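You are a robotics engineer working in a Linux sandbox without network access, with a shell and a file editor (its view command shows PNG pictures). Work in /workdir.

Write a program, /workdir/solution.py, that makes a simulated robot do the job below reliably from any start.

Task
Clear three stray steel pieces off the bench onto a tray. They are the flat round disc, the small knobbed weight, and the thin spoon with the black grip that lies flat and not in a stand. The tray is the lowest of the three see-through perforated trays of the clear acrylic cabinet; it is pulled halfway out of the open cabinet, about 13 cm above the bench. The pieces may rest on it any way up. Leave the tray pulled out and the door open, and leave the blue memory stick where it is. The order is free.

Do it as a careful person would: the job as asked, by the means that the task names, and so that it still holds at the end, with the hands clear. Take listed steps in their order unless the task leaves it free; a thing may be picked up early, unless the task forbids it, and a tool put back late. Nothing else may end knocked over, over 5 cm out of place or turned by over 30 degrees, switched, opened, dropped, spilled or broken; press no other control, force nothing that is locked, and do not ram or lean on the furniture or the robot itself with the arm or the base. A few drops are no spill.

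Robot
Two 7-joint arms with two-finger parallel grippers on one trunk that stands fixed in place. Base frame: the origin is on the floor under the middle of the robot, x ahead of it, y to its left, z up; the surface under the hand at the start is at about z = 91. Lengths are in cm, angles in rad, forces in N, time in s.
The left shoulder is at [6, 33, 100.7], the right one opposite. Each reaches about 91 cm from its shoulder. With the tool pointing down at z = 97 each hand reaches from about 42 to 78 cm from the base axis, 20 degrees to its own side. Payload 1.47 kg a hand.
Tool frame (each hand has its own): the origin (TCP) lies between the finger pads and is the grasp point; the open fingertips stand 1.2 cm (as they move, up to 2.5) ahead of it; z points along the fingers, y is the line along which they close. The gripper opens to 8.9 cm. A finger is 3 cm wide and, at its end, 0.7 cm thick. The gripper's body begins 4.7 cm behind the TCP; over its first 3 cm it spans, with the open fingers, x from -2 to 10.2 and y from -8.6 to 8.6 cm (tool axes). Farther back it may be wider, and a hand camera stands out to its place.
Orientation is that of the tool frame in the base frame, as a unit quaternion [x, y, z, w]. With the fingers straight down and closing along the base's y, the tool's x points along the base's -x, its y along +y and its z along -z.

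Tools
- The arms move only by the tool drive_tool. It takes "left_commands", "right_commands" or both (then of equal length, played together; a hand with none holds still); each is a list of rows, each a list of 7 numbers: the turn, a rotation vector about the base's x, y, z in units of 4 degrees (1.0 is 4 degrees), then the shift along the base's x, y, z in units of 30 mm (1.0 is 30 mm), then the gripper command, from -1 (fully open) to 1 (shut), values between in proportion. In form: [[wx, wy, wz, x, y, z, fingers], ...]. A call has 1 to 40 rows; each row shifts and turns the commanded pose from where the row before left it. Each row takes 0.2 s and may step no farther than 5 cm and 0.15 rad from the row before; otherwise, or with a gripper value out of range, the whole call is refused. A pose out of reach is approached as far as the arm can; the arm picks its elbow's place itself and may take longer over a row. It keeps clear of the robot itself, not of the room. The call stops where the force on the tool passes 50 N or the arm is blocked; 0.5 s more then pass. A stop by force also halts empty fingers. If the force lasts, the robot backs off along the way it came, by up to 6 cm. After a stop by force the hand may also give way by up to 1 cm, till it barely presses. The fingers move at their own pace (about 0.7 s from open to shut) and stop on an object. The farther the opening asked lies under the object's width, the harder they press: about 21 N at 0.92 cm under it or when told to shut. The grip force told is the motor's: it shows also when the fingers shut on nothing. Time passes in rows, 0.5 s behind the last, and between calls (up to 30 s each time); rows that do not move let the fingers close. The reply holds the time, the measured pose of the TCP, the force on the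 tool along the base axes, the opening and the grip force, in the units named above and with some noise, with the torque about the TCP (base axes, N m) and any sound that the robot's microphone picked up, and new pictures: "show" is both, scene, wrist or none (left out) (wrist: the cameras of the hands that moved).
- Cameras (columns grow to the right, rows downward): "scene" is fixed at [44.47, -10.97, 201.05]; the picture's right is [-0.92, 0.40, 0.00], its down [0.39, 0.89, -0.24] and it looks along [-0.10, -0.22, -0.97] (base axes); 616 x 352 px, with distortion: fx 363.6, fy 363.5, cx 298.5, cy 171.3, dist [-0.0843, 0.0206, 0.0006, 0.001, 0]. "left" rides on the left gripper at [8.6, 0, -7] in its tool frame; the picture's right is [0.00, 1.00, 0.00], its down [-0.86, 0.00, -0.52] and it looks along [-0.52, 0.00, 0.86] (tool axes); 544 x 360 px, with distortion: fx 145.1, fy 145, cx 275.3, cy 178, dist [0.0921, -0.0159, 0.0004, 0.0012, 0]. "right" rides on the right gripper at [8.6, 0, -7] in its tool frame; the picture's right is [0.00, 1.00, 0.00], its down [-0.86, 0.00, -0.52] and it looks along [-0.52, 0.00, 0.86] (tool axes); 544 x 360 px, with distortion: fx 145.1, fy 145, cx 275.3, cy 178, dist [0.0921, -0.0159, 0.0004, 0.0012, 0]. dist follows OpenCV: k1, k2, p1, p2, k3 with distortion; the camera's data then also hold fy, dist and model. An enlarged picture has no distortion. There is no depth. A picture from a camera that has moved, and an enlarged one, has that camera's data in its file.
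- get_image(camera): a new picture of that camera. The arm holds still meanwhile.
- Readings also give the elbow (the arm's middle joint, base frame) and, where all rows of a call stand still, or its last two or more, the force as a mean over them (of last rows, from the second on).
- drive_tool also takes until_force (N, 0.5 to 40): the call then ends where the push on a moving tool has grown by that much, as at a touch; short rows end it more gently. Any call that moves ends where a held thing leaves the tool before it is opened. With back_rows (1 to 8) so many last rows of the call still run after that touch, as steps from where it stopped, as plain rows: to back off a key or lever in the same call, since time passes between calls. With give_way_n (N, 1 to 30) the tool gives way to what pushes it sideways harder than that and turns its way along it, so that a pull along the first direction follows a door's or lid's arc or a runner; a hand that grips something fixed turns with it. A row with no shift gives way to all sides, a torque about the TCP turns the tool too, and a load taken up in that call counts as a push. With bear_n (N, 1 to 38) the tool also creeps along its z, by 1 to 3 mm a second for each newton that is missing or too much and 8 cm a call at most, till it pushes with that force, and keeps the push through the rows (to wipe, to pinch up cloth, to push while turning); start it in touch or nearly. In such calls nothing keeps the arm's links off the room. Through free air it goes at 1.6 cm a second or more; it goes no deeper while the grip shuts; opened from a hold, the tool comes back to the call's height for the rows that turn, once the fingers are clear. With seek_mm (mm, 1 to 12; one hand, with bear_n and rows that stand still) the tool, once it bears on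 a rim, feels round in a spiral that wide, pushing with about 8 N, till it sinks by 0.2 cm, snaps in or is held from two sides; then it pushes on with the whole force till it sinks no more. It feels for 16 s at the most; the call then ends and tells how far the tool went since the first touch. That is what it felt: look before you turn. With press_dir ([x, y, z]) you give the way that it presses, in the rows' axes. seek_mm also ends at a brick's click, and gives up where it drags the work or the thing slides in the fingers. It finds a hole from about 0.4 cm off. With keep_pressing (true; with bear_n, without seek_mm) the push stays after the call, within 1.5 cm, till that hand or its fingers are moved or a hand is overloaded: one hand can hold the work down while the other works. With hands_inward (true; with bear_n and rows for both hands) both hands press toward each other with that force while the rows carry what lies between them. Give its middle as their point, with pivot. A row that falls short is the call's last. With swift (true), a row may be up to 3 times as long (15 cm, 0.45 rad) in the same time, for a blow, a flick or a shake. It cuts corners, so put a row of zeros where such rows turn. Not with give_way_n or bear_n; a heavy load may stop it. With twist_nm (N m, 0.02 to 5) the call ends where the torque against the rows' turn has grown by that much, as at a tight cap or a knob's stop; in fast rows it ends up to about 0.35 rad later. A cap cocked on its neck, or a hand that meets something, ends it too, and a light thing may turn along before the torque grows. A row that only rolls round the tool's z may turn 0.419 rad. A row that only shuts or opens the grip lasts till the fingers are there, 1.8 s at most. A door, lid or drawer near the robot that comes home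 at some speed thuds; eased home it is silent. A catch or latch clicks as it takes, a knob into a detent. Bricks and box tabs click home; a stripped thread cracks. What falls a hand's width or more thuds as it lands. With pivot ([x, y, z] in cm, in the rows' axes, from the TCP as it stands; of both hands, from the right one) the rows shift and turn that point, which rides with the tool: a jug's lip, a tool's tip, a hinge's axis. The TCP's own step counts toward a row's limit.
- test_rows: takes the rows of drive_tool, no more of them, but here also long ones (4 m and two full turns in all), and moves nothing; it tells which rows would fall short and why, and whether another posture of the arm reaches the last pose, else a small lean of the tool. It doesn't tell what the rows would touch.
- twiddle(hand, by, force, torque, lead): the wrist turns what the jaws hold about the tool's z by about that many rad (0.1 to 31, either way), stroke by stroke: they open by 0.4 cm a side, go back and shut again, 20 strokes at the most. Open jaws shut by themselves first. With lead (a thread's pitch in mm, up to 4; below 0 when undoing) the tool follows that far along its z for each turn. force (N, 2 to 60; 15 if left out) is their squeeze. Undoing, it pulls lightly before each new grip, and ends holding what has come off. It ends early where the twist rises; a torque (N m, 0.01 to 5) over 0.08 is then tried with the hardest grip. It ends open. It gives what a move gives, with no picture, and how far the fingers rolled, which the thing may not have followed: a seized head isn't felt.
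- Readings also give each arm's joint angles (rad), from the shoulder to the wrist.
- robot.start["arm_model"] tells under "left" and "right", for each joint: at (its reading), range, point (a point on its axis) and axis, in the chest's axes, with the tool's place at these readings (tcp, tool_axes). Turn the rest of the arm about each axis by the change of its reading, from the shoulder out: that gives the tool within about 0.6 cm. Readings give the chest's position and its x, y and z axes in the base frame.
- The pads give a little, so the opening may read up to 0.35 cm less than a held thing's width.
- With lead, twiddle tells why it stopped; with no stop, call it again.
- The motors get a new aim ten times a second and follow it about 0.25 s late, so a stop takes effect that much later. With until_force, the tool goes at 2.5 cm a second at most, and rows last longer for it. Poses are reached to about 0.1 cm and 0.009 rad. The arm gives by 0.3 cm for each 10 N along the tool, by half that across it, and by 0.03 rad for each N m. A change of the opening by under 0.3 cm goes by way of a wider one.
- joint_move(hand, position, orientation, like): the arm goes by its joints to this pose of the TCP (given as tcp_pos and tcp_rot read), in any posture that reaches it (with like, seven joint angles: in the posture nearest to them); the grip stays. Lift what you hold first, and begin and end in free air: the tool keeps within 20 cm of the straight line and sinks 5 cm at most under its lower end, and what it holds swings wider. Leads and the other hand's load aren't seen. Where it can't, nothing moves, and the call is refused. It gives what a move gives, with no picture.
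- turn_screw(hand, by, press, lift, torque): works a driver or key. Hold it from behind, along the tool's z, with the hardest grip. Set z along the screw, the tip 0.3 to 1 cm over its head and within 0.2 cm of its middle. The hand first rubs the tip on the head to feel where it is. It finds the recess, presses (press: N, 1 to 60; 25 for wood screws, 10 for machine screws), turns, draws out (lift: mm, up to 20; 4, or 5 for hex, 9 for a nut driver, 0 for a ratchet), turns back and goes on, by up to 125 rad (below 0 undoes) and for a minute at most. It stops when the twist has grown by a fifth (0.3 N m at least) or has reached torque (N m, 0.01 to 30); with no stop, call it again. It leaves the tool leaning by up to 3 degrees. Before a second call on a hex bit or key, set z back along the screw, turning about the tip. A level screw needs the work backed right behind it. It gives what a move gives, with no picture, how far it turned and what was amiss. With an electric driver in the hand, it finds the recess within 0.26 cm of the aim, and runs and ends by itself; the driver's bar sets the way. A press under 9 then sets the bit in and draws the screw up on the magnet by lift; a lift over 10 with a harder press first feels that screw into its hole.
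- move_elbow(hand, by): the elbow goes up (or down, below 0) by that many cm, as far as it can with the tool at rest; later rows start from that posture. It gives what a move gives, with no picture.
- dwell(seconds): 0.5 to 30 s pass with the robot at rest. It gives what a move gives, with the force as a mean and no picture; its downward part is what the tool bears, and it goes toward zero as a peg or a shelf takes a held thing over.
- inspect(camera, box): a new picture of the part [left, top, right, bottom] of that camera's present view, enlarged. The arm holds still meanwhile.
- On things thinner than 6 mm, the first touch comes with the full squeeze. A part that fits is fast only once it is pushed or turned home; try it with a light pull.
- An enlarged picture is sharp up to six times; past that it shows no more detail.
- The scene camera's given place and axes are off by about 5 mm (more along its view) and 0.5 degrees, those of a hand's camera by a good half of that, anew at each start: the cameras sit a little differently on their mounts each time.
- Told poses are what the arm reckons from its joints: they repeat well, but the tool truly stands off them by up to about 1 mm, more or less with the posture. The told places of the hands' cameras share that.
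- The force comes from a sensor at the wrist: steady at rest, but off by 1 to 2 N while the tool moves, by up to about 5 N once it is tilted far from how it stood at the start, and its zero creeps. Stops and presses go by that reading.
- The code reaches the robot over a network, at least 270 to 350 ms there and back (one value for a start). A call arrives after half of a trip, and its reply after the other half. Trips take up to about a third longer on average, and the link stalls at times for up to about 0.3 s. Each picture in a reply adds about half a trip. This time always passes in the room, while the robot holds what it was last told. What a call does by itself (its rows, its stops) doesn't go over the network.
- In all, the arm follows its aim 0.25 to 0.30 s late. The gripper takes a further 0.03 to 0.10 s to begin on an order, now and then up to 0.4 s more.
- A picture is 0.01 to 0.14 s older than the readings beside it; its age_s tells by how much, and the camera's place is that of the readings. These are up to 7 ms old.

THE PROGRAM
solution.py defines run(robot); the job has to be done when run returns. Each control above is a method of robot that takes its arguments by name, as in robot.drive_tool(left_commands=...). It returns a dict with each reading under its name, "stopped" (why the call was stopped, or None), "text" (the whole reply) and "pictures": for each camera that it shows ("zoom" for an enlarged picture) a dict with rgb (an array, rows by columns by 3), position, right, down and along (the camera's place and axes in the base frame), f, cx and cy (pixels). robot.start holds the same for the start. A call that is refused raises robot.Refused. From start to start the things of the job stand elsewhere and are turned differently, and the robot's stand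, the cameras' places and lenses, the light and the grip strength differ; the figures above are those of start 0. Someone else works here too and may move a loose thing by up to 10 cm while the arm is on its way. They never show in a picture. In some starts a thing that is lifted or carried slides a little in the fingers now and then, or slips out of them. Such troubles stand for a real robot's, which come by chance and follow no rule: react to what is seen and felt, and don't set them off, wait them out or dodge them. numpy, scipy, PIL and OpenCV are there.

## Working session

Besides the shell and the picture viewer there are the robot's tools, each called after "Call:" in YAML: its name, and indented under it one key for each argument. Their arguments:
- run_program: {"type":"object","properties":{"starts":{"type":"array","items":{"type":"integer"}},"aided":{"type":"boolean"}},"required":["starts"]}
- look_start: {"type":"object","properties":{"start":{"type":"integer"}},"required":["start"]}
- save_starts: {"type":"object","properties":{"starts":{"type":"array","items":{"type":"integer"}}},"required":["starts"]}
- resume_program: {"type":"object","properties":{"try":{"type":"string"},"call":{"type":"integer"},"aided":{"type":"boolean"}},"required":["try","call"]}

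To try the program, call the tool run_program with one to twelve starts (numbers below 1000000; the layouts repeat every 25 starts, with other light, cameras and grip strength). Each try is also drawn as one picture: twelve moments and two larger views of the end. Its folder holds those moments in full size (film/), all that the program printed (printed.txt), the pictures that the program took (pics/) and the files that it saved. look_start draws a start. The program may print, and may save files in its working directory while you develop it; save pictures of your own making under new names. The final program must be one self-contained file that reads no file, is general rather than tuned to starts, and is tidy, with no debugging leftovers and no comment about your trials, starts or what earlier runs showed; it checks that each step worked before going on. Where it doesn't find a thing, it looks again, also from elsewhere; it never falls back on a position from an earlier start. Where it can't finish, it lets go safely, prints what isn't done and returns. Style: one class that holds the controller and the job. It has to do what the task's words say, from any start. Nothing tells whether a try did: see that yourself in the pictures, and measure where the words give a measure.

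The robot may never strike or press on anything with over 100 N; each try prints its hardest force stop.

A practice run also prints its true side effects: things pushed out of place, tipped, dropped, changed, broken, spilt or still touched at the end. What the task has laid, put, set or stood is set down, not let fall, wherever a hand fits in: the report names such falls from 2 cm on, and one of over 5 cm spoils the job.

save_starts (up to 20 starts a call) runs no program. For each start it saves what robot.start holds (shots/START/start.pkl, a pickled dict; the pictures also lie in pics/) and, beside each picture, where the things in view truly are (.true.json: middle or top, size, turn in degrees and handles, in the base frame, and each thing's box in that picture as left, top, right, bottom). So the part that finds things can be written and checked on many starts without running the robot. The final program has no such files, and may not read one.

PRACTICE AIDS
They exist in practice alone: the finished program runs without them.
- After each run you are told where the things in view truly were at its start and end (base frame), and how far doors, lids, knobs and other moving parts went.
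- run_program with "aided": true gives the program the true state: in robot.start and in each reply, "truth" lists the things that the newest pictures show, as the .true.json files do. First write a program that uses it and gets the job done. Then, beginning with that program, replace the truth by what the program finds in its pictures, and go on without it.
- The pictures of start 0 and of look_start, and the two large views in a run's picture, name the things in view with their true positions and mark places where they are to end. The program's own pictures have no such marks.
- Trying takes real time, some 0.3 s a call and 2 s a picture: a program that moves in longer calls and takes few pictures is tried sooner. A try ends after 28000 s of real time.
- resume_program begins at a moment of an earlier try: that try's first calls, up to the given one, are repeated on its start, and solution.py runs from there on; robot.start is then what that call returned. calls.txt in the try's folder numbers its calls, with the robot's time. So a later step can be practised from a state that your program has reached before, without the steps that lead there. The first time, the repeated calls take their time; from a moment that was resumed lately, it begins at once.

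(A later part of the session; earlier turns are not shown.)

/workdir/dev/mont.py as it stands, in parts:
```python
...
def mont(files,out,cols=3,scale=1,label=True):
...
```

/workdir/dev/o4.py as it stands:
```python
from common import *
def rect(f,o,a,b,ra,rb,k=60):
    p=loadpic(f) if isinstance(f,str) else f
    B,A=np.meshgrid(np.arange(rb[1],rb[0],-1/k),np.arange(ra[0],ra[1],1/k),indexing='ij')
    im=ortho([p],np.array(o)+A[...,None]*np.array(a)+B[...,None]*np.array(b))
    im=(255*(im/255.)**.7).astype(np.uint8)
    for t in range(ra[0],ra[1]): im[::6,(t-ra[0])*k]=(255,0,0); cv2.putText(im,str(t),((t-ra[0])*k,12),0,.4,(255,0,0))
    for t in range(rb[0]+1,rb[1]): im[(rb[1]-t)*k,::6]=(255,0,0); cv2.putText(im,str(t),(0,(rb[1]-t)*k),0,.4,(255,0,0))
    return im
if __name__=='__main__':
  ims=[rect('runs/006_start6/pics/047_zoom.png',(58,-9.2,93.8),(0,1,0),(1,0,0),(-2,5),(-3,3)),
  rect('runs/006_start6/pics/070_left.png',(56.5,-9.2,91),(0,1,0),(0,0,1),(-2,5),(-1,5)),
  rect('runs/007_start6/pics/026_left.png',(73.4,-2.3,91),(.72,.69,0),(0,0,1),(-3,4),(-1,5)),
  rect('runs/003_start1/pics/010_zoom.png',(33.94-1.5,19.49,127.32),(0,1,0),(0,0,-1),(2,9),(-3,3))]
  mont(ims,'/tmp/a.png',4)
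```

Call:
run_program:
  starts: [6]
  aided: true

```text
start 6: the program ran to its end; ended at 63 s after 25 calls; force stops 0; side effects: none; picture: runs/008_start6/film.png
truly, at the start (base frame, cm): powder spoon middle [58.0, -3.0, 92.4], turned 91.0 degrees; lower acrylic shelf top [87.2, -8.4, 104.2], turned -94.0 degrees; steel sample disc middle [69.6, 15.1, 91.4], turned -20.0 degrees; steel check weight middle [73.4, -2.3, 93.0], turned 173.0 degrees; acrylic cabinet door middle [65.5, -28.9, 116.3], turned to 100.0 degrees (shut 0.0, open 100.0)
truly, at the end (base frame, cm): powder spoon middle [58.0, -3.0, 92.4], turned 91.0 degrees; lower acrylic shelf top [87.2, -8.4, 104.2], turned -94.0 degrees; steel sample disc middle [69.6, 15.1, 91.4], turned -20.0 degrees; steel check weight middle [73.4, -2.3, 93.0], turned 173.0 degrees; blue memory stick middle [73.0, 22.8, 91.5], turned -90.0 degrees; lower acrylic tray middle [86.4, -8.4, 103.9], slid to 17.0 (shut 0.0, open 17.0); acrylic cabinet door middle [65.5, -28.9, 116.3], turned to 100.0 degrees (shut 0.0, open 100.0); middle acrylic tray middle [103.4, -9.6, 116.1], slid to 0.0 (shut 0.0, open 17.0)
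truly, parts that move: acrylic cabinet door turns from 0 (shut) to 100 (open) degrees: 100 at the start, 100 to 100 on the way, 100 at the end; lower acrylic tray slides from 0 (shut) to 170 (open) mm: 170 at the start, 170 to 170 on the way, 170 at the end; middle acrylic tray slides from 0 (shut) to 170 (open) mm: 0 at the start, 0 to 0 on the way, 0 at the end
right 1.7 5 None [25.01, -27.98, 129.93] [0.1, 0.1, 0.0] 8.88
5.8 None [45.0, 17.99, 119.99] [0.421, -0.108, -0.047, 1.484, -0.007, 1.765, 0.372] [0.37, -0.2, 0, 1.4, 0, 1.8, 0.37]
left 9.2 13 None [57.06, -15.91, 121.97] [0.2, 0.0, -0.2] 4.39
left 12.9 12 None [56.86, -16.06, 121.98] [0.1, -0.1, 0.0] 2.21
left 16.1 10 None [54.92, 12.07, 111.96] [0.6, 0.0, 0.3] 2.21
left 18.0 5 None [55.0, 11.97, 97.96] [0.3, 0.2, 0.1] 2.21
left 21.7 34 stopped in row 15 (left hand): the force on the tool changed by as much as was asked; the commanded pose now lies on the row's line, as far along as the tool got [55.07, 12.04, 96.15] [0.1, -0.1, 0.2] 2.21
left 22.9 2 None [55.01, 12.01, 97.98] [0.2, 0.3, -0.1] 2.21
left 29.2 34 stopped in row 28 (left hand): the force on the tool changed by as much as was asked; the commanded pose now lies on the row's line, as far along as the tool got [54.93, 11.93, 94.14] [0.3, -0.2, 0.6] 2.21
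left 31.3 6 None [54.99, 12.01, 112.06] [0.2, 0.0, 0.3] 2.21
left 34.7 13 None [55.03, 11.98, 112.02] [0.6, -0.2, -0.2] 2.21
left 38.6 15 None [52.03, 11.98, 108.01] [0.0, 0.1, -0.1] 2.21
[0.393, 0.079, -0.471, 2.103, 1.412, 1.557, -2.178]
left 40.0 3 None [52.03, 12.01, 99.99] [0.2, 0.0, -0.4] 2.21
left 46.2 27 None [51.99, 12.06, 95.95] [0.3, 0.1, -0.1] 2.21
left 48.7 24 stopped in row 8 (left hand): the force on the tool changed by as much as was asked; the commanded pose now lies on the row's line, as far along as the tool got [52.0, 12.06, 95.0] [0.2, 0.1, -0.1] 2.21
left 50.9 7 None [55.0, 12.06, 104.94] [0.2, 0.0, -0.2] 8.88
left 52.7 4 None [63.01, 11.97, 97.08] [0.2, 0.1, 0.0] 8.88
left 56.0 9 None [54.98, 11.91, 110.07] [0.3, 0.2, -0.2] 8.88
left 60.2 17 None [55.01, 12.05, 110.11] [0.0, 0.1, 0.2] 8.88
left 62.1 5 None [66.04, 11.98, 104.06] [0.4, 0.4, 0.4] 8.88
```

```bash
cd /workdir; cat > dev/o5.py <<'E'
from o4 import *
from scipy.spatial.transform import Rotation as Ro
D=sorted(glob.glob('runs/*_start6'))[-1]
d=pickle.load(open(D+'/log.pkl','rb'))
ims=[]
for l,ax in zip(d['log'],(0,1)):
    R=Ro.from_quat(l['st']['left_tcp_rot']).as_matrix();p=np.array(l['st']['left_tcp_pos'])
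    print((l['pic']['position']-p)@R)
    ims.append(rect(l['pic'],p+(0 if ax==0 else -5*R[:,0]),R[:,ax],R[:,2],(-8,13) if ax==0 else (-8,9),(-15,4),36))
mont(ims,'/tmp/a.png',2)
mont(sorted(glob.glob(D+'/pics/*.png'))[-3:],'/tmp/b.png',3)
E
python3 dev/o5.py
```

```text
[-6.47926241 78.2851844  -3.44407642]
[-78.23962784  -6.57303926  -3.83303926]
```

View /tmp/a.png

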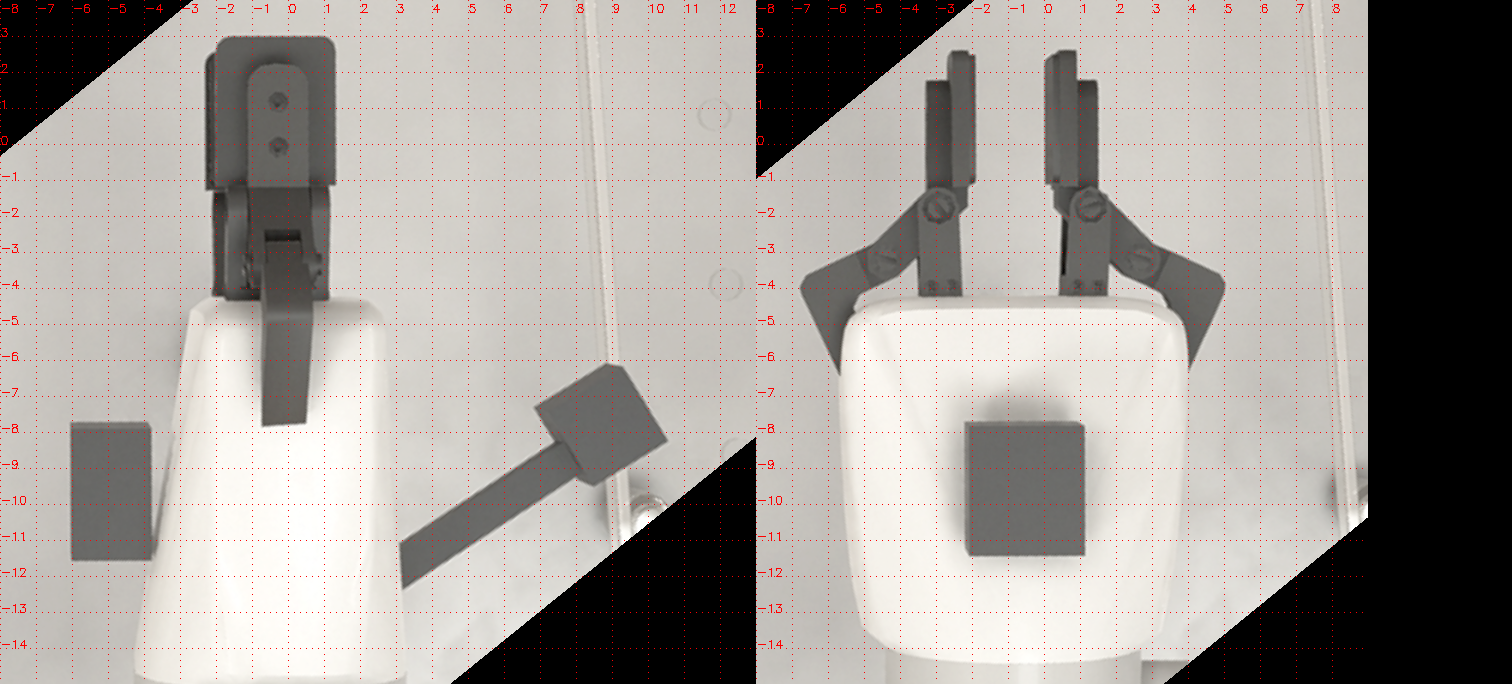

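View /tmp/b.png

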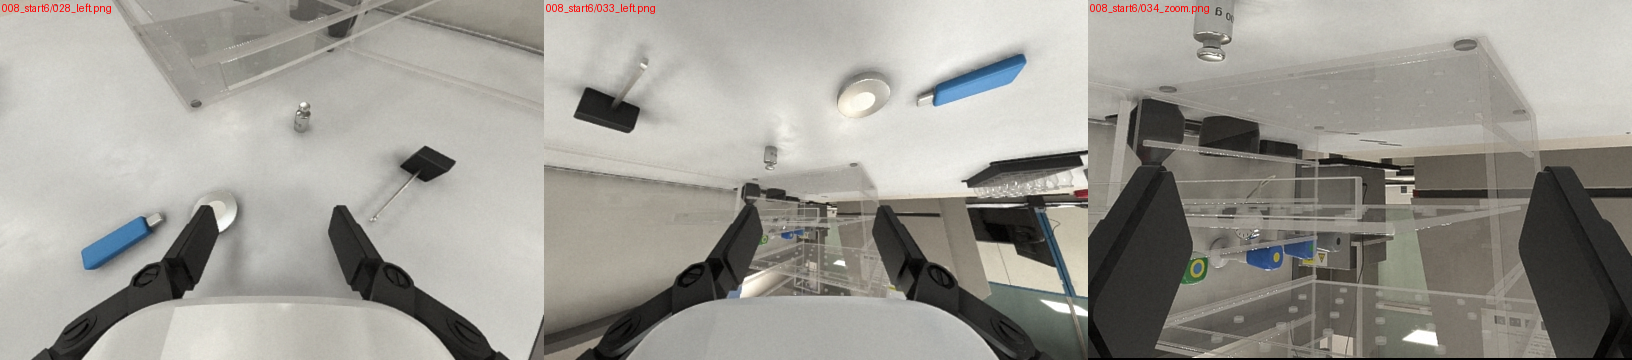

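```bash
cd /workdir && cat dev/p1_head.py
```

```text
"""Clear a steel disc, a knobbed weight and a spoon off the bench onto the pulled-out tray.

Lengths are in cm and angles in rad.  The tray frame has its origin under the middle of
the tray's front edge, x into the cabinet and y to the left.  A tool orientation is a
heading (where the hand camera stands out to) and a tilt (above 0 the camera goes under).
"""
from functools import cache, partial
from itertools import product
from types import SimpleNamespace as Record

import cv2
import numpy as np
from scipy import ndimage
from scipy.spatial.distance import cdist
from scipy.spatial.transform import Rotation

HANDS = ("left", "right")
PIECES = ("spoon", "disc", "weight")
UP = np.array([0.0, 0.0, 1.0])

# The furniture.
BENCH_Z = 91.0
TRAY_Z = BENCH_Z + 13.2
TRAY_HALF_WIDTH = 17.7
TRAY_THICKNESS = 0.6
LIP_DEPTH = 1.9
HOLE_RADIUS = 0.55
HOLES = np.array([(x, y + 5.8 * k, TRAY_Z - TRAY_THICKNESS / 2)
                  for x, y in ((4.2, -9.65), (10.62, -12.55)) for k in range(5)])
CABINET_FRONT = 16.2
CABINET_HALF_WIDTH = 18.6
CABINET_TOP = BENCH_Z + 51.0
CABINET_FEET = np.array([(18.2, -16.5, BENCH_Z + 0.5), (18.2, 16.5, BENCH_Z + 0.5)])
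DOOR_FOOT = np.array([(14.6, -19.0, BENCH_Z + 0.5), (-21.4, -25.35, BENCH_Z + 0.5)])

# The pieces.  Each is a list of convex parts: "round" ones about z, as (height, radius)
# pairs, and "block" ones, as two corners.  The origin is the middle of the part to grip.
PARTS = {
    "disc": [("round", ((-0.4, 2.5), (0.4, 2.5)))],
    "weight": [("round", ((-1.4, 1.1), (1.3, 1.1))),
               ("round", ((2.0, 0.55), (2.3, 0.8), (2.6, 0.55)))],
    "spoon": [("block", ((-0.5, -1.6, -1.4), (1.2, 1.6, 1.4))),
              ("block", ((-1.2, -1.6, -1.0), (-0.5, 1.6, 1.0))),
              ("block", ((1.2, -0.14, -0.14), (11.2, 0.14, 0.14)))],
}
# The ways a piece can rest, as its turn from the above (a rotation vector in quarter turns).
RESTS = {
    "disc": {"flat": (0, 0, 0)},
    "weight": {"upright": (0, 0, 0), "lying": (0, 1, 0)},
    "spoon": {"flat": (0, 0, 0), "on edge": (1, 0, 0)},
}

# The robot.
FULL_OPENING = 8.88
PAD_HALF_WIDTH = 1.5
FINGER_SPHERES = 32
STRETCHED_ELBOW = 0.55
TRUNK = np.array([(-4.0, 0.0, z, 4.0) for z in range(76, 150, 5)] + [(-4.0, y, 150.0, 9.0) for y in (-7, 0, 7)]
                 + [(6.0, y, z, 7.0) for y in (-33, 33) for z in (80, 86)])

TOP_VIEW_SCALE = 10.0  # pixels per cm on the bench


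def unit(vectors):
    return vectors / np.maximum(np.linalg.norm(vectors, axis=-1, keepdims=True), 1e-9)


def wrap(angle):
    return (angle + np.pi) % (2 * np.pi) - np.pi


def bearing(angle):
    """The level unit vector(s) in that direction."""
    return np.stack([np.cos(angle), np.sin(angle), np.zeros_like(angle, dtype=float)], -1)


def about_z(angle):
    """The matrix (or matrices) of a turn about the vertical."""
    ahead = bearing(angle)
    return np.stack([ahead, bearing(angle + np.pi / 2), np.broadcast_to(UP, ahead.shape)], -1)


def tip_length(opening):
    """How far the fingertips stand ahead of the TCP: they swing on 5.5 cm links."""
    return np.sqrt(5.5 ** 2 - (opening / 2 - 0.9) ** 2) - 2.97


def project(view, points):
    """Pixels (column, row) of points in a picture."""
    rays = np.asarray(points) - view["position"]
    depth = np.maximum(rays @ view["along"], 1e-3)
    x, y = rays @ view["right"] / depth, rays @ view["down"] / depth
    if "dist" in view:
        k1, k2, p1, p2, k3 = view["dist"]
        r2 = np.minimum(x * x + y * y, 5.0)
        gain = 1 + r2 * (k1 + r2 * (k2 + r2 * k3))
        x, y = (x * gain + 2 * p1 * x * y + p2 * (r2 + 2 * x * x),
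                y * gain + 2 * p2 * x * y + p1 * (r2 + 2 * y * y))
    return np.stack([view["cx"] + view["f"] * x, view["cy"] + view.get("fy", view["f"]) * y], -1)


def sample(image, pixels):
    """Values of a one-channel image between its pixels; 0 outside it."""
    return ndimage.map_coordinates(image, [pixels[..., 1], pixels[..., 0]], order=1)


def blur(image, sigma):
    return cv2.GaussianBlur(image, (0, 0), sigma)


def grey(view):
    if "grey" not in view:
        view["grey"] = view["rgb"].astype(np.float32).mean(axis=2)
    return view["grey"]


def slopes(view):
    """The gradient of the log brightness, as complex numbers."""
    if "slopes" not in view:
        image = blur(np.log(grey(view) + 15), 0.7)
        view["slopes"] = (cv2.Scharr(image, -1, 1, 0) + 1j * cv2.Scharr(image, -1, 0, 1)) / 32
    return view["slopes"]


def edge_field(view, sigma):
    """Edges as doubled-angle complex numbers, near 1 in size for all that stand out of the grain."""
    if ("edges", sigma) not in view:
        gradient = slopes(view)
        clear = view.get("clear", np.ones(gradient.shape, bool))
        grain = max(3 * float(np.percentile(np.abs(gradient[clear][::7]), 40)), 0.004)
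        field = clear * gradient ** 2 / (np.abs(gradient) ** 2 + grain ** 2)
        view["edges", sigma] = blur(field.real, sigma) + 1j * blur(field.imag, sigma)
    return view["edges", sigma]


def peaks(image, spacing, count):
    """Pixels (column, row) of the highest local maxima above zero."""
    rows, columns = np.nonzero((image == cv2.dilate(image, np.ones((spacing, spacing)))) & (image > 0))
    best = np.argsort(-image[rows, columns])[:count]
    return np.column_stack([columns[best], rows[best]]).astype(float)


def on_level(view, pixels, z):
    """Where the rays through pixels of an undistorted picture meet the height z."""
    offsets = (np.asarray(pixels, float) - (view["cx"], view["cy"])) / view["f"]
    rays = view["along"] + offsets[..., :1] * view["right"] + offsets[..., 1:] * view["down"]
    return view["position"] + rays * (z - view["position"][2]) / np.minimum(rays[..., 2:], -0.05)


def scale_at(view, z):
    """Pixels per cm at the height z in a top view."""
    return view["f"] / (view["position"][2] - z)


def ring_response(view, radius):
    """How well a circle of that many pixels' radius is drawn round each pixel."""
    half = int(radius) + 3
    rows, columns = np.mgrid[-half:half + 1, -half:half + 1]
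    ring = np.exp(-(np.hypot(rows, columns) - radius) ** 2)
    kernel = (ring / ring.sum() * np.exp(2j * np.arctan2(rows, columns))).astype(np.complex64)
    field = edge_field(view, 0.8)
    return cv2.filter2D(field.real, -1, kernel.real) + cv2.filter2D(field.imag, -1, kernel.imag)


# An outline is an array (n, 2, 3): points on a thing's edges, and the edges' directions there.

def line_outline(start, end, count):
    start, end = np.asarray(start, float), np.asarray(end, float)
    points = start + (np.arange(count)[:, None] + 0.5) / count * (end - start)
    return np.stack([points, np.broadcast_to(unit(end - start), points.shape)], 1)


def circle_outline(centre, radius, count, axis=UP):
    first = unit(np.cross(axis, UP if abs(axis[2]) < 0.9 else (1.0, 0.0, 0.0)))
    angles = np.arange(count)[:, None] * 2 * np.pi / count
    spokes = np.cos(angles) * first + np.sin(angles) * np.cross(axis, first)
    return np.stack([centre + radius * spokes, np.cross(axis, spokes)], 1)


def placed(outline, origin, yaw):
    """An outline turned about the vertical and then shifted."""
    return outline @ about_z(yaw).T + np.array([origin, np.zeros(3)])


def tray_outline(origin, yaw):
    z, half = TRAY_Z - TRAY_THICKNESS / 2, TRAY_HALF_WIDTH
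    parts = [circle_outline(hole, HOLE_RADIUS, 10) for hole in HOLES]
    parts += [line_outline((0, side, z), (CABINET_FRONT - 3, side, z), 25) for side in (-half, half)]
    parts += [circle_outline(foot, 0.8, 15) for foot in CABINET_FEET]
    parts += [line_outline((0, -half, z), (0, half, z), 50), line_outline(*DOOR_FOOT, 30)]
    return placed(np.concatenate(parts), origin, yaw)


def finger_outline(opening):
    """The pads' edges that the hand camera sees against the background, in the tool frame."""
    tip, x, lines = tip_length(opening) - 0.1, PAD_HALF_WIDTH + 0.1, []
    for side in (-1, 1):
        inner, outer = side * opening / 2, side * (opening / 2 + 0.62)
        lines += [line_outline((x, inner, tip - 0.1), (x, outer, tip - 0.1), 10),
                  line_outline((x - 0.4, inner, tip), (0.4 - x, inner, tip), 20),
                  line_outline((-x, inner, tip - 0.4), (-x, inner, tip - 3.5), 12),
                  line_outline((x, outer, tip - 0.3), (x, outer, tip - 1.4), 12)]
    return np.concatenate(lines)


@cache
def piece_parts(kind, rest):
    """The corners of each part of a piece that rests that way on z = 0."""
    parts = []
    for form, numbers in PARTS[kind]:
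        if form == "round":
            parts.append(np.concatenate([circle_outline(z * UP, r, 32)[:, 0] for z, r in numbers]))
        else:
            parts.append(np.array(list(product(*zip(*numbers)))))
    parts = [Rotation.from_rotvec(np.multiply(RESTS[kind][rest], np.pi / 2)).apply(p) for p in parts]
    return [p - min(q[:, 2].min() for q in parts) * UP for p in parts]


def is_round(kind, rest):
    """Whether a piece looks the same however it is turned about the vertical."""
    return kind != "spoon" and rest != "lying"


def piece_outline(kind, rest, eye, origin, yaw):
    """The silhouette of a piece, and the rims of its round parts, as seen from eye."""
    parts = [p @ about_z(yaw).T + origin for p in piece_parts(kind, rest)]
    if kind == "disc":
        parts.append(parts[0][len(parts[0]) // 2:])
    sight = unit(origin - eye)
    across = np.linalg.svd(sight[None])[2][1:].T

    def flat(points):
        return (100 * (points - eye) @ across / ((points - eye) @ sight)[:, None]).astype(np.float32)

    loops = [p[cv2.convexHull(flat(p), returnPoints=False)[:, 0]] for p in parts]
    outlines = []
    for index, loop in enumerate(loops):
        loop = np.vstack([loop, loop[0]])
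        run_up = np.r_[0, np.cumsum(np.linalg.norm(np.diff(flat(loop), axis=0), axis=1))]
        count = int(np.clip(run_up[-1] * np.linalg.norm(origin - eye) / 20, 12, 48))
        marks = (np.arange(count) + 0.5) * run_up[-1] / count
        points = np.column_stack([np.interp(marks, run_up, c) for c in loop.T])
        outline = np.stack([points, unit(np.diff(loop, axis=0))[np.searchsorted(run_up, marks) - 1]], 1)
        for other in loops[:index] + loops[index + 1:] if kind == "spoon" else ():
            outline = outline[[cv2.pointPolygonTest(flat(other), p.tolist(), True) < 0.02 for p in flat(outline[:, 0])]]
        outlines.append(outline)
    return np.concatenate(outlines)


def outline_support(view, outline, shifts, sigma):
    """For each shift and each point of an outline: how clearly (-1 to 1) its edge shows."""
    points = outline[:, 0] + np.reshape(shifts, (-1, 1, 3))
    pixels = project(view, points)
    along = unit(project(view, points + 0.01 * outline[:, 1]) - pixels)
    return -(sample(edge_field(view, sigma), pixels) * (along[..., 0] - 1j * along[..., 1]) ** 2).real


def fit_outline(view, outline_at, origin, yaw, reach, swing=0.0):
    """Shift (level, by up to reach) and turn (by up to swing) an outline onto a picture's edges.

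    Returns the mean support, the origin and the yaw.
    """
    points = outline_at(origin, yaw)[:, 0]
    pixel = np.linalg.norm(points.mean(axis=0) - view["position"]) / view["f"]
    lever = np.linalg.norm((points - origin)[:, :2], axis=1).max()
    stride = 2.0 ** np.ceil(np.log2(max(reach / pixel / 14, 1.0)))
    while True:
        step = stride * pixel
        ticks = step * np.arange(-np.ceil(reach / step), np.ceil(reach / step) + 1)
        shifts = np.array([(x, y, 0.0) for x in ticks for y in ticks])
        turns = np.ceil(swing * lever / step)
        yaws = yaw + step / lever * np.arange(-turns, turns + 1)
        scores = np.array([outline_support(view, outline_at(origin, a), shifts, max(0.6 * stride, 0.8)).mean(axis=1)
                           for a in yaws])
        row, column = np.unravel_index(scores.argmax(), scores.shape)
        origin, yaw = origin + shifts[column], yaws[row]
        if stride <= 0.5:
            return float(scores.max()), origin, yaw
        reach, swing, stride = 1.4 * step, min(swing, 0.9 * step / lever), stride / 2


def top_view(whole, tiles):
    """Join enlarged pictures from one place into a picture that looks straight down."""
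    position = whole["position"]
    height, width = tiles[0]["rgb"].shape[:2]
    frame = [(0, 0), (width, 0), (0, height), (width, height)]
    span = 0.9 * (position[2] - BENCH_Z)
    corners = np.clip([on_level(tile, frame, BENCH_Z) for tile in tiles], position - span, position + span)
    corners[..., 2] = BENCH_Z
    view = dict(position=position, right=np.array([1.0, 0, 0]), down=np.array([0, -1.0, 0]), along=-UP,
                f=TOP_VIEW_SCALE * (position[2] - BENCH_Z), cx=0.0, cy=0.0)
    view["cx"], view["cy"] = -np.floor(project(view, corners).min(axis=(0, 1)))
    corners = project(view, corners).astype(int)
    columns, rows = corners.max(axis=(0, 1)) + 1
    total, weights = np.zeros((rows, columns, 3), np.float32), np.zeros((rows, columns), np.float32)
    for tile, (left, top), (right, bottom) in zip(tiles, corners.min(axis=1), corners.max(axis=1) + 1):
        ground = on_level(view, np.stack(np.meshgrid(np.arange(left, right), np.arange(top, bottom)), -1), BENCH_Z)
        pixels = project(tile, ground).astype(np.float32)
        weight = np.clip(np.minimum(pixels - 1, np.float32([width - 2, height - 2]) - pixels), 0, 40).prod(axis=-1)
        patch = cv2.remap(tile["rgb"].astype(np.float32), pixels, None, cv2.INTER_CUBIC)
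        plain = sample(grey(whole), project(whole, ground[::8, ::8]))
        shared = (weight[::8, ::8] > 0) & (plain > 0)
        if shared.any():
            exposure = np.percentile(plain[shared], 75) / np.percentile(patch[::8, ::8][shared].mean(axis=1), 75)
            total[top:bottom, left:right] += patch * exposure * weight[..., None]
            weights[top:bottom, left:right] += weight
    view["rgb"] = np.maximum(total, 0) / np.maximum(weights, 1e-6)[..., None]
    view["clear"] = ndimage.minimum_filter(weights > 0, 9)
    return view
```

```bash
cd /workdir && cat dev/p2_arm.py && cat dev/v1.py && cat dev/v2.py && cat dev/a1.py && cat dev/common.py && ls dev runs
```

```text
def orientation(heading, tilt):
    """The tool's axes, as the columns of a matrix (or of several)."""
    heading, tilt = np.broadcast_arrays(heading, tilt)
    ahead, cos, sin = bearing(heading), np.cos(tilt)[..., None], np.sin(tilt)[..., None]
    return np.stack([cos * ahead - sin * UP, bearing(heading - np.pi / 2), -sin * ahead - cos * UP], -1)


def forward(arm, angles):
    """The TCP, the tool's axes and each joint's point and axis, for postures (n, 7)."""
    angles = np.atleast_2d(angles) - arm.at
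    sin, versine = np.sin(angles)[..., None, None], (1 - np.cos(angles))[..., None, None]
    turns = np.eye(3) + sin * arm.cross + versine * (arm.cross @ arm.cross)
    for joint in range(1, 7):
        turns[:, joint] = turns[:, joint - 1] @ turns[:, joint]
    links = np.einsum("njab,jb->nja", turns, arm.links)
    ends = arm.shoulder + np.cumsum(links, axis=1)
    return Record(tcp=ends[:, 6], tool=turns[:, 6] @ arm.tool, points=ends - links,
                  axes=np.einsum("njab,jb->nja", turns, arm.axes))


def inverse(arm, angles, tcp, tool, steps):
    """Move postures to poses by the least joint motion, as the robot does; also tells the misses."""
    angles = np.array(np.atleast_2d(angles), float)
    for _ in range(steps):
        now = forward(arm, angles)
        miss = np.hstack([tcp - now.tcp, 30 * Rotation.from_matrix(tool @ now.tool.mT).as_rotvec()])
        jacobian = np.concatenate([np.cross(now.axes, now.tcp[:, None] - now.points), 30 * now.axes], -1)
        move = (jacobian @ np.linalg.solve(jacobian.mT @ jacobian + 0.5 * np.eye(6), miss[..., None]))[..., 0]
        angles += move / np.maximum(1, np.abs(move).max(axis=1, keepdims=True) / 0.3)
    return angles, np.linalg.norm(miss, axis=1)


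def joint_room(arm, angles):
    """How far each posture is from a joint's end or from a stretched elbow."""
    room = np.minimum(angles - arm.range[:, 0], arm.range[:, 1] - angles).min(axis=-1)
    return np.minimum(room, angles[..., 3] - STRETCHED_ELBOW)


def plain_postures(arm, tcp, tool):
    """Elbow-up postures for poses (n), and their joint room; below 0 where there is none."""
    wrist = tcp - 25 * tool[:, :, 2] - arm.shoulder
    azimuth = np.arctan2(wrist[:, 1], wrist[:, 0])
    heading = np.arctan2(tool[:, 1, 0], tool[:, 0, 0])
    lean = np.arcsin(np.sum(tool[:, :, 2] * bearing(azimuth), axis=1))
    seeds = np.tile([0.0, -0.3, 0.0, 1.6, 0.0, 1.8, 0.0], (len(tcp), 1))
    seeds[:, 0], seeds[:, 5], seeds[:, 6] = arm.sense * azimuth, 1.8 - lean, arm.sense * (azimuth - heading)
    angles, miss = inverse(arm, seeds, tcp, tool, 16)
    angles = wrap(angles)
    return angles, np.where(miss < 0.05, joint_room(arm, angles), -1.0)


# Bodies are arrays (..., 4) of spheres: x, y, z and radius.

def hand_spheres(opening):
    """The hand in the tool frame; the first FINGER_SPHERES are its fingers."""
    tip, half = tip_length(opening), opening / 2
    one_side = [(x, half + 0.35, tip - z, 0.45) for x in (-1.2, 0, 1.2) for z in (0.35, 1.6, 2.8, 4.0)]
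    one_side += [(x, half + 0.65, tip - z, 0.75) for x in (-0.6, 0.6) for z in (1.5, 3.0)]
    one_side += [(x, half + 1.0, tip - 4.6, 1.0) for x in (-0.7, 0.7)]
    one_side += [(0, half + 2.5, tip - 6.0, 1.4), (0, half + 3.9, tip - 7.4, 1.0)]
    one_side += [(x, y, -5.7, 1.2) for x in (-1.0, 1.0) for y in (0.8, 2.4, 4.0)]
    for z in (-7.0, -8.5, -10.0, -12.0, -14.0):
        radius = np.interp(z, (-14.5, -4.7), (3.9, 2.1))
        one_side += [(0, share * (5.5 - radius), z, radius) for share in (0.33, 1.0)]
    one_side.append((0, 4.3, -16.3, 1.3))
    spheres = [(x, side * y, z, r) for x, y, z, r in one_side for side in (-1, 1)]
    spheres += [(0, 0, z, 4.1) for z in (-16.5, -19.5, -22.5, -25.5)]
    return np.array(spheres + [(6.0, 0, -10.3, 1.2), (9.25, 0, -8.07, 1.9)])


def moved(spheres, origins, axes):
    """A body at poses (n): (n, spheres, 4)."""
    centres = spheres[:, :3] @ axes.mT + origins[:, None]
    return np.concatenate([centres, np.broadcast_to(spheres[:, 3:], centres.shape[:2] + (1,))], -1)


def arm_spheres(arm, angles):
    """The links from shoulder to wrist in postures (n): (n, spheres, 4)."""
    now = forward(arm, angles)
    shoulder, upper, elbow, wrist = (now.points[:, k] for k in (1, 2, 3, 4))
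    back = -arm.sense * now.axes[:, 4]
    spheres = [(shoulder + share * (upper - shoulder), 5.5) for share in (0.45, 0.65)]
    spheres += [(wrist + length * back, 5.0) for length in (13, 18, 23)]
    joints = [(shoulder, 1), (0.77 * shoulder + 0.23 * upper, 1), (elbow, 3),
              (0.5 * elbow + 0.35 * upper + 0.15 * shoulder, 3), ((elbow + wrist + 23 * back) / 2, 3)]
    for side in (-1, 1):
        spheres += [(point + side * 4 * now.axes[:, joint], 5.5) for point, joint in joints]
        spheres += [(wrist + length * back + side * 3 * now.axes[:, 5], 4.8) for length in (0, 6)]
    return np.stack([np.column_stack([c, np.full(len(c), r)]) for c, r in spheres], 1)


def whole_arm_spheres(arm, angles):
    now = forward(arm, angles)
    return np.concatenate([arm_spheres(arm, angles), moved(hand_spheres(FULL_OPENING), now.tcp, now.tool)], 1)


def box(origin, yaw, low, high):
    """An upright box between two corners of a turned frame: centre, half sizes and yaw."""
    low, high = np.asarray(low, float), np.asarray(high, float)
    return np.r_[origin + about_z(yaw) @ (low + high) / 2, (high - low) / 2, yaw]


def clearance(spheres, boxes):
    """The least gap between each body (..., spheres, 4) and any of the boxes."""
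    gap = np.full(spheres.shape[:-2], np.inf)
    for item in boxes:
        beyond = np.abs((spheres[..., :3] - item[:3]) @ about_z(item[6])) - item[3:6]
        distance = np.sqrt(np.einsum("...i,...i", *[np.maximum(beyond, 0)] * 2))
        gap = np.minimum(gap, (distance - spheres[..., 3]).min(axis=-1))
    return gap


def separation(spheres, others):
    """The least gap between each body (..., spheres, 4) and one other body."""
    distance = cdist(spheres[..., :3].reshape(-1, 3), others[:, :3]) - others[:, 3]
    return (distance.min(axis=1).reshape(spheres.shape[:-1]) - spheres[..., 3]).min(axis=-1)
from common import *
from p1_head import *
import time
def find_tray(view):
    z=HOLES[0,2]
    resp=ring_response(view,HOLE_RADIUS*scale_at(view,z))
    seeds=on_level(view,peaks(resp,15,60),z)
    loose=cv2.dilate(resp,np.ones((5,5)))
    yaws=np.radians(np.arange(-100,100,1.))
    pattern=np.einsum('yij,hj->yhi',about_z(yaws),HOLES*(1,1,0))
    origins=seeds[:,None,None]-pattern
    sc=sample(loose,project(view,origins[:,:,:,None]+pattern[:,None])).mean(-1)
    tried=[];res=[]
    for k in np.argsort(-sc,axis=None)[:600]:
        i=np.unravel_index(k,sc.shape);o=origins[i]*(1,1,0)
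        if all(np.linalg.norm(o-t)>1.5 for t in tried) and len(tried)<12:
            tried.append(o);res.append(fit_outline(view,tray_outline,o,yaws[i[1]],.5,.02))
    return sorted(res,key=lambda r:-r[0])
if __name__=='__main__':
  acc={104:[],91.5:[],141:[]}
  for s,d in tilesets():
    t=time.time();view=top_view(d['start']['pictures']['scene'],d['tiles']);t1=time.time()
    r=find_tray(view);c,u,v=true_frame(s)
    print(s,view['rgb'].shape,'%.2f %.2f'%(r[0][0],r[1][0]),(r[0][1]-c-17.3*u).round(2),np.degrees(wrap(r[0][2]-np.arctan2(-u[1],-u[0]))).round(2),'%.1f %.1f'%(t1-t,time.time()-t1))
    for z in acc:
        X,Y=np.meshgrid(np.arange(20,-3,-.05),np.arange(21,-21,-.05),indexing='ij') if z==104 else np.meshgrid(np.arange(20,-26,-.1),np.arange(22,-30,-.1),indexing='ij')
        P=np.stack([X,Y,0*X+z],-1)@about_z(r[0][2]).T+r[0][1]
        acc[z].append(sample(np.abs(edge_field(view,.8)),project(view,P)))
  mont([(np.mean(a,0)*350).clip(0,255).astype(np.uint8) for a in acc.values()],'/tmp/a.png',2)
from common import *
from p1_head import *
from v1 import find_tray
np.set_printoptions(precision=2,suppress=True,linewidth=170)
def fit_fingers(view,p,R,w):
    v=dict(view);v['grey']=np.minimum(grey(view),90)
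    o=finger_outline(w)@R.T+np.array([p,np.zeros(3)]);best=np.zeros(3)
    for step,n in((.2,5),(.08,3),(.03,3)):
        sh=best+step*np.array(list(product(range(-n,n+1),repeat=3)))
        sc=outline_support(v,o,sh,max(.8,round(.05*step*v['f'],1))).mean(1);best=sh[sc.argmax()]
    return sc.max(),-best@R
out=[]
for s in range(40):
    d=pickle.load(open(f'shots/{s}/start.pkl','rb'))
    for h in HANDS:
        sc,o=fit_fingers(d['pictures'][h],np.array(d[h+'_tcp_pos']),Rotation.from_quat(d[h+'_tcp_rot']).as_matrix(),8.88);out.append([sc,*o])
out=np.array(out);print(out.mean(0),np.median(out,0),out.std(0),out.min(0),out.max(0))
for s,d in tilesets():
    view=top_view(d['start']['pictures']['scene'],d['tiles']);r=find_tray(view);_,o,yaw=r[0];T=truth(s)
    c,u,v=true_frame(s);off=o-c-17.3*u
    H,W=grey(view).shape
    L=(on_level(view,np.stack(np.meshgrid(np.arange(W),np.arange(H)),-1),BENCH_Z)-o)@about_z(yaw)
    area=(L[...,0]>-25-.07*L[...,1])&(L[...,0]<25)&(L[...,1]>-22)&(L[...,1]<70)&view['clear']
    def fit(kind,rest,px,z,yaw=0.,sw=0):
        p=on_level(view,px,BENCH_Z+z);p[2]=BENCH_Z
        return fit_outline(view,partial(piece_outline,kind,rest,view['position']),p,yaw,.8,sw)
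    res=sorted([fit('disc','flat',px,.8) for px in peaks(ring_response(view,2.5*scale_at(view,91.8))*area,41,4)],key=lambda r:-r[0])
    print(s,'tray %.2f %.2f'%(r[0][0],r[1][0]),'disc %.2f %.2f'%(res[0][0],res[1][0]),(res[0][1]-off-T['steel sample disc']['centre'])[:2],end=' W ')
    g=slopes(view);z=g*g
    e=blur(np.sqrt(np.maximum(blur(np.abs(z),2.5)-np.hypot(blur(z.real,2.5),blur(z.imag,2.5)),0)),5)
    for px in peaks((e-blur(e,15))*area,31,4):
        f=fit('weight','upright',px,2.5);err=(f[1]-off-T['steel check weight']['centre'])[:2]
        ring=px+28*bearing(np.arange(24)/24*2*np.pi)[:,:2]
        print('|','%.3f %.3f %.2f'%(sample(e,px[None])[0],np.median(sample(e,ring)),f[0]),'OK%s'%err if np.abs(err).max()<1 else ((f[1]-o)@about_z(yaw))[:2].round(0),end='')
    print()
from common import *
from tmp_sol import *
def make_arm(st,h):
    m=st['arm_model'][h];C=np.array(st['chest axes']);ax=unit(np.array(m['axis'])@C);pts=np.array(m['point']+[m['tcp']])@C+st['chest position']
    return Record(at=np.array(m['at']),range=np.array(m['range']),axes=ax,cross=np.cross(np.eye(3),ax[:,None]),links=np.diff(pts,axis=0),shoulder=pts[0],tool=(np.array(m['tool_axes'])@C).T,sense=np.sign(ax[0,2]))
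ims=[]
for s in (0,17,10,13,25,9):
    d=pickle.load(open(f'shots/{s}/start.pkl','rb'));p=d['pictures']['scene'];m=np.zeros(p['rgb'].shape[:2],np.uint8)
    S=np.concatenate([whole_arm_spheres(make_arm(d,h),d[h+'_joint angles'])[0] for h in HANDS]+[TRUNK])
    for q,x in zip(project(p,S[:,:3]),S): cv2.circle(m,tuple(q.astype(int).tolist()),int(x[3]*p['f']/((x[:3]-p['position'])@p['along'])),1,-1)
    im=p['rgb'].copy();cv2.drawContours(im,cv2.findContours(m,1,1)[0],-1,(255,0,0));ims.append(im)
mont(ims,'/tmp/a.png',3)
d=pickle.load(open('runs/006_start6/log.pkl','rb'));l=d['log'][-5];print(forward(make_arm(d['start'],'left'),l['left_joint angles']).tcp,l['left_tcp_pos'])
import sys,pickle,glob,json,os
import numpy as np, cv2
sys.path.insert(0,'/workdir/dev'); os.chdir('/workdir')
from dump import truth
from mont import mont
def true_frame(s):
    sh=truth(s%25)['lower acrylic shelf']; yaw=np.radians(sh['yaw']-90)
    u=np.array([np.cos(yaw),np.sin(yaw),0]); v=np.array([u[1],-u[0],0])
    return np.array([*sh['top'][:2],0]),u,v
def proj(p,P):
    d=np.asarray(P,float)-p['position']; z=d@np.array(p['along']); x=d@np.array(p['right'])/z; y=d@np.array(p['down'])/z
    if 'dist' in p:
        k1,k2,p1,p2,k3=p['dist']; r=x*x+y*y; g=1+r*(k1+r*(k2+r*k3))
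        x,y=x*g+2*p1*x*y+p2*(r+2*x*x),y*g+p1*(r+2*y*y)+2*p2*x*y
    return np.stack([p['cx']+p['f']*x,p['cy']+p.get('fy',p['f'])*y],-1)
def loadpic(f):
    p={k:(np.array(v) if isinstance(v,list) else v) for k,v in json.load(open(f[:-4]+'.json')).items()}
    p['rgb']=cv2.imread(f)[:,:,::-1].copy(); return p
def tilesets():
    for f in sorted(glob.glob('runs/00[45]_start*/tiles.pkl'),key=lambda f:int(f.split('start')[1].split('/')[0])):
        yield int(f.split('start')[1].split('/')[0]),pickle.load(open(f,'rb'))
def ortho(tiles,P):
    out=np.zeros(P.shape,np.uint8)
    for t in tiles:
        q=proj(t,P).astype(np.float32); h,w=t['rgb'].shape[:2]
        m=(q[...,0]>0)&(q[...,0]<w-1)&(q[...,1]>0)&(q[...,1]<h-1)
        out[m]=cv2.remap(t['rgb'],q,None,cv2.INTER_LINEAR)[m]
    return out
dev:
a1.py
a2.py
common.py
dump.py
dump2.py
ik1.py
mont.py
o1.py
o2.py
o3.py
o4.py
o5.py
p1_head.py
p2_arm.py
tmp_sol.py
v1.py
v2.py

runs:
003_start1
004_start0
004_start1
004_start10
004_start11
004_start2
004_start3
004_start4
004_start5
004_start6
004_start7
004_start8
004_start9
005_start13
005_start14
005_start15
005_start16
005_start17
005_start18
005_start19
005_start20
005_start21
005_start22
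005_start24
005_start31
006_start6
007_start6
008_start6
```

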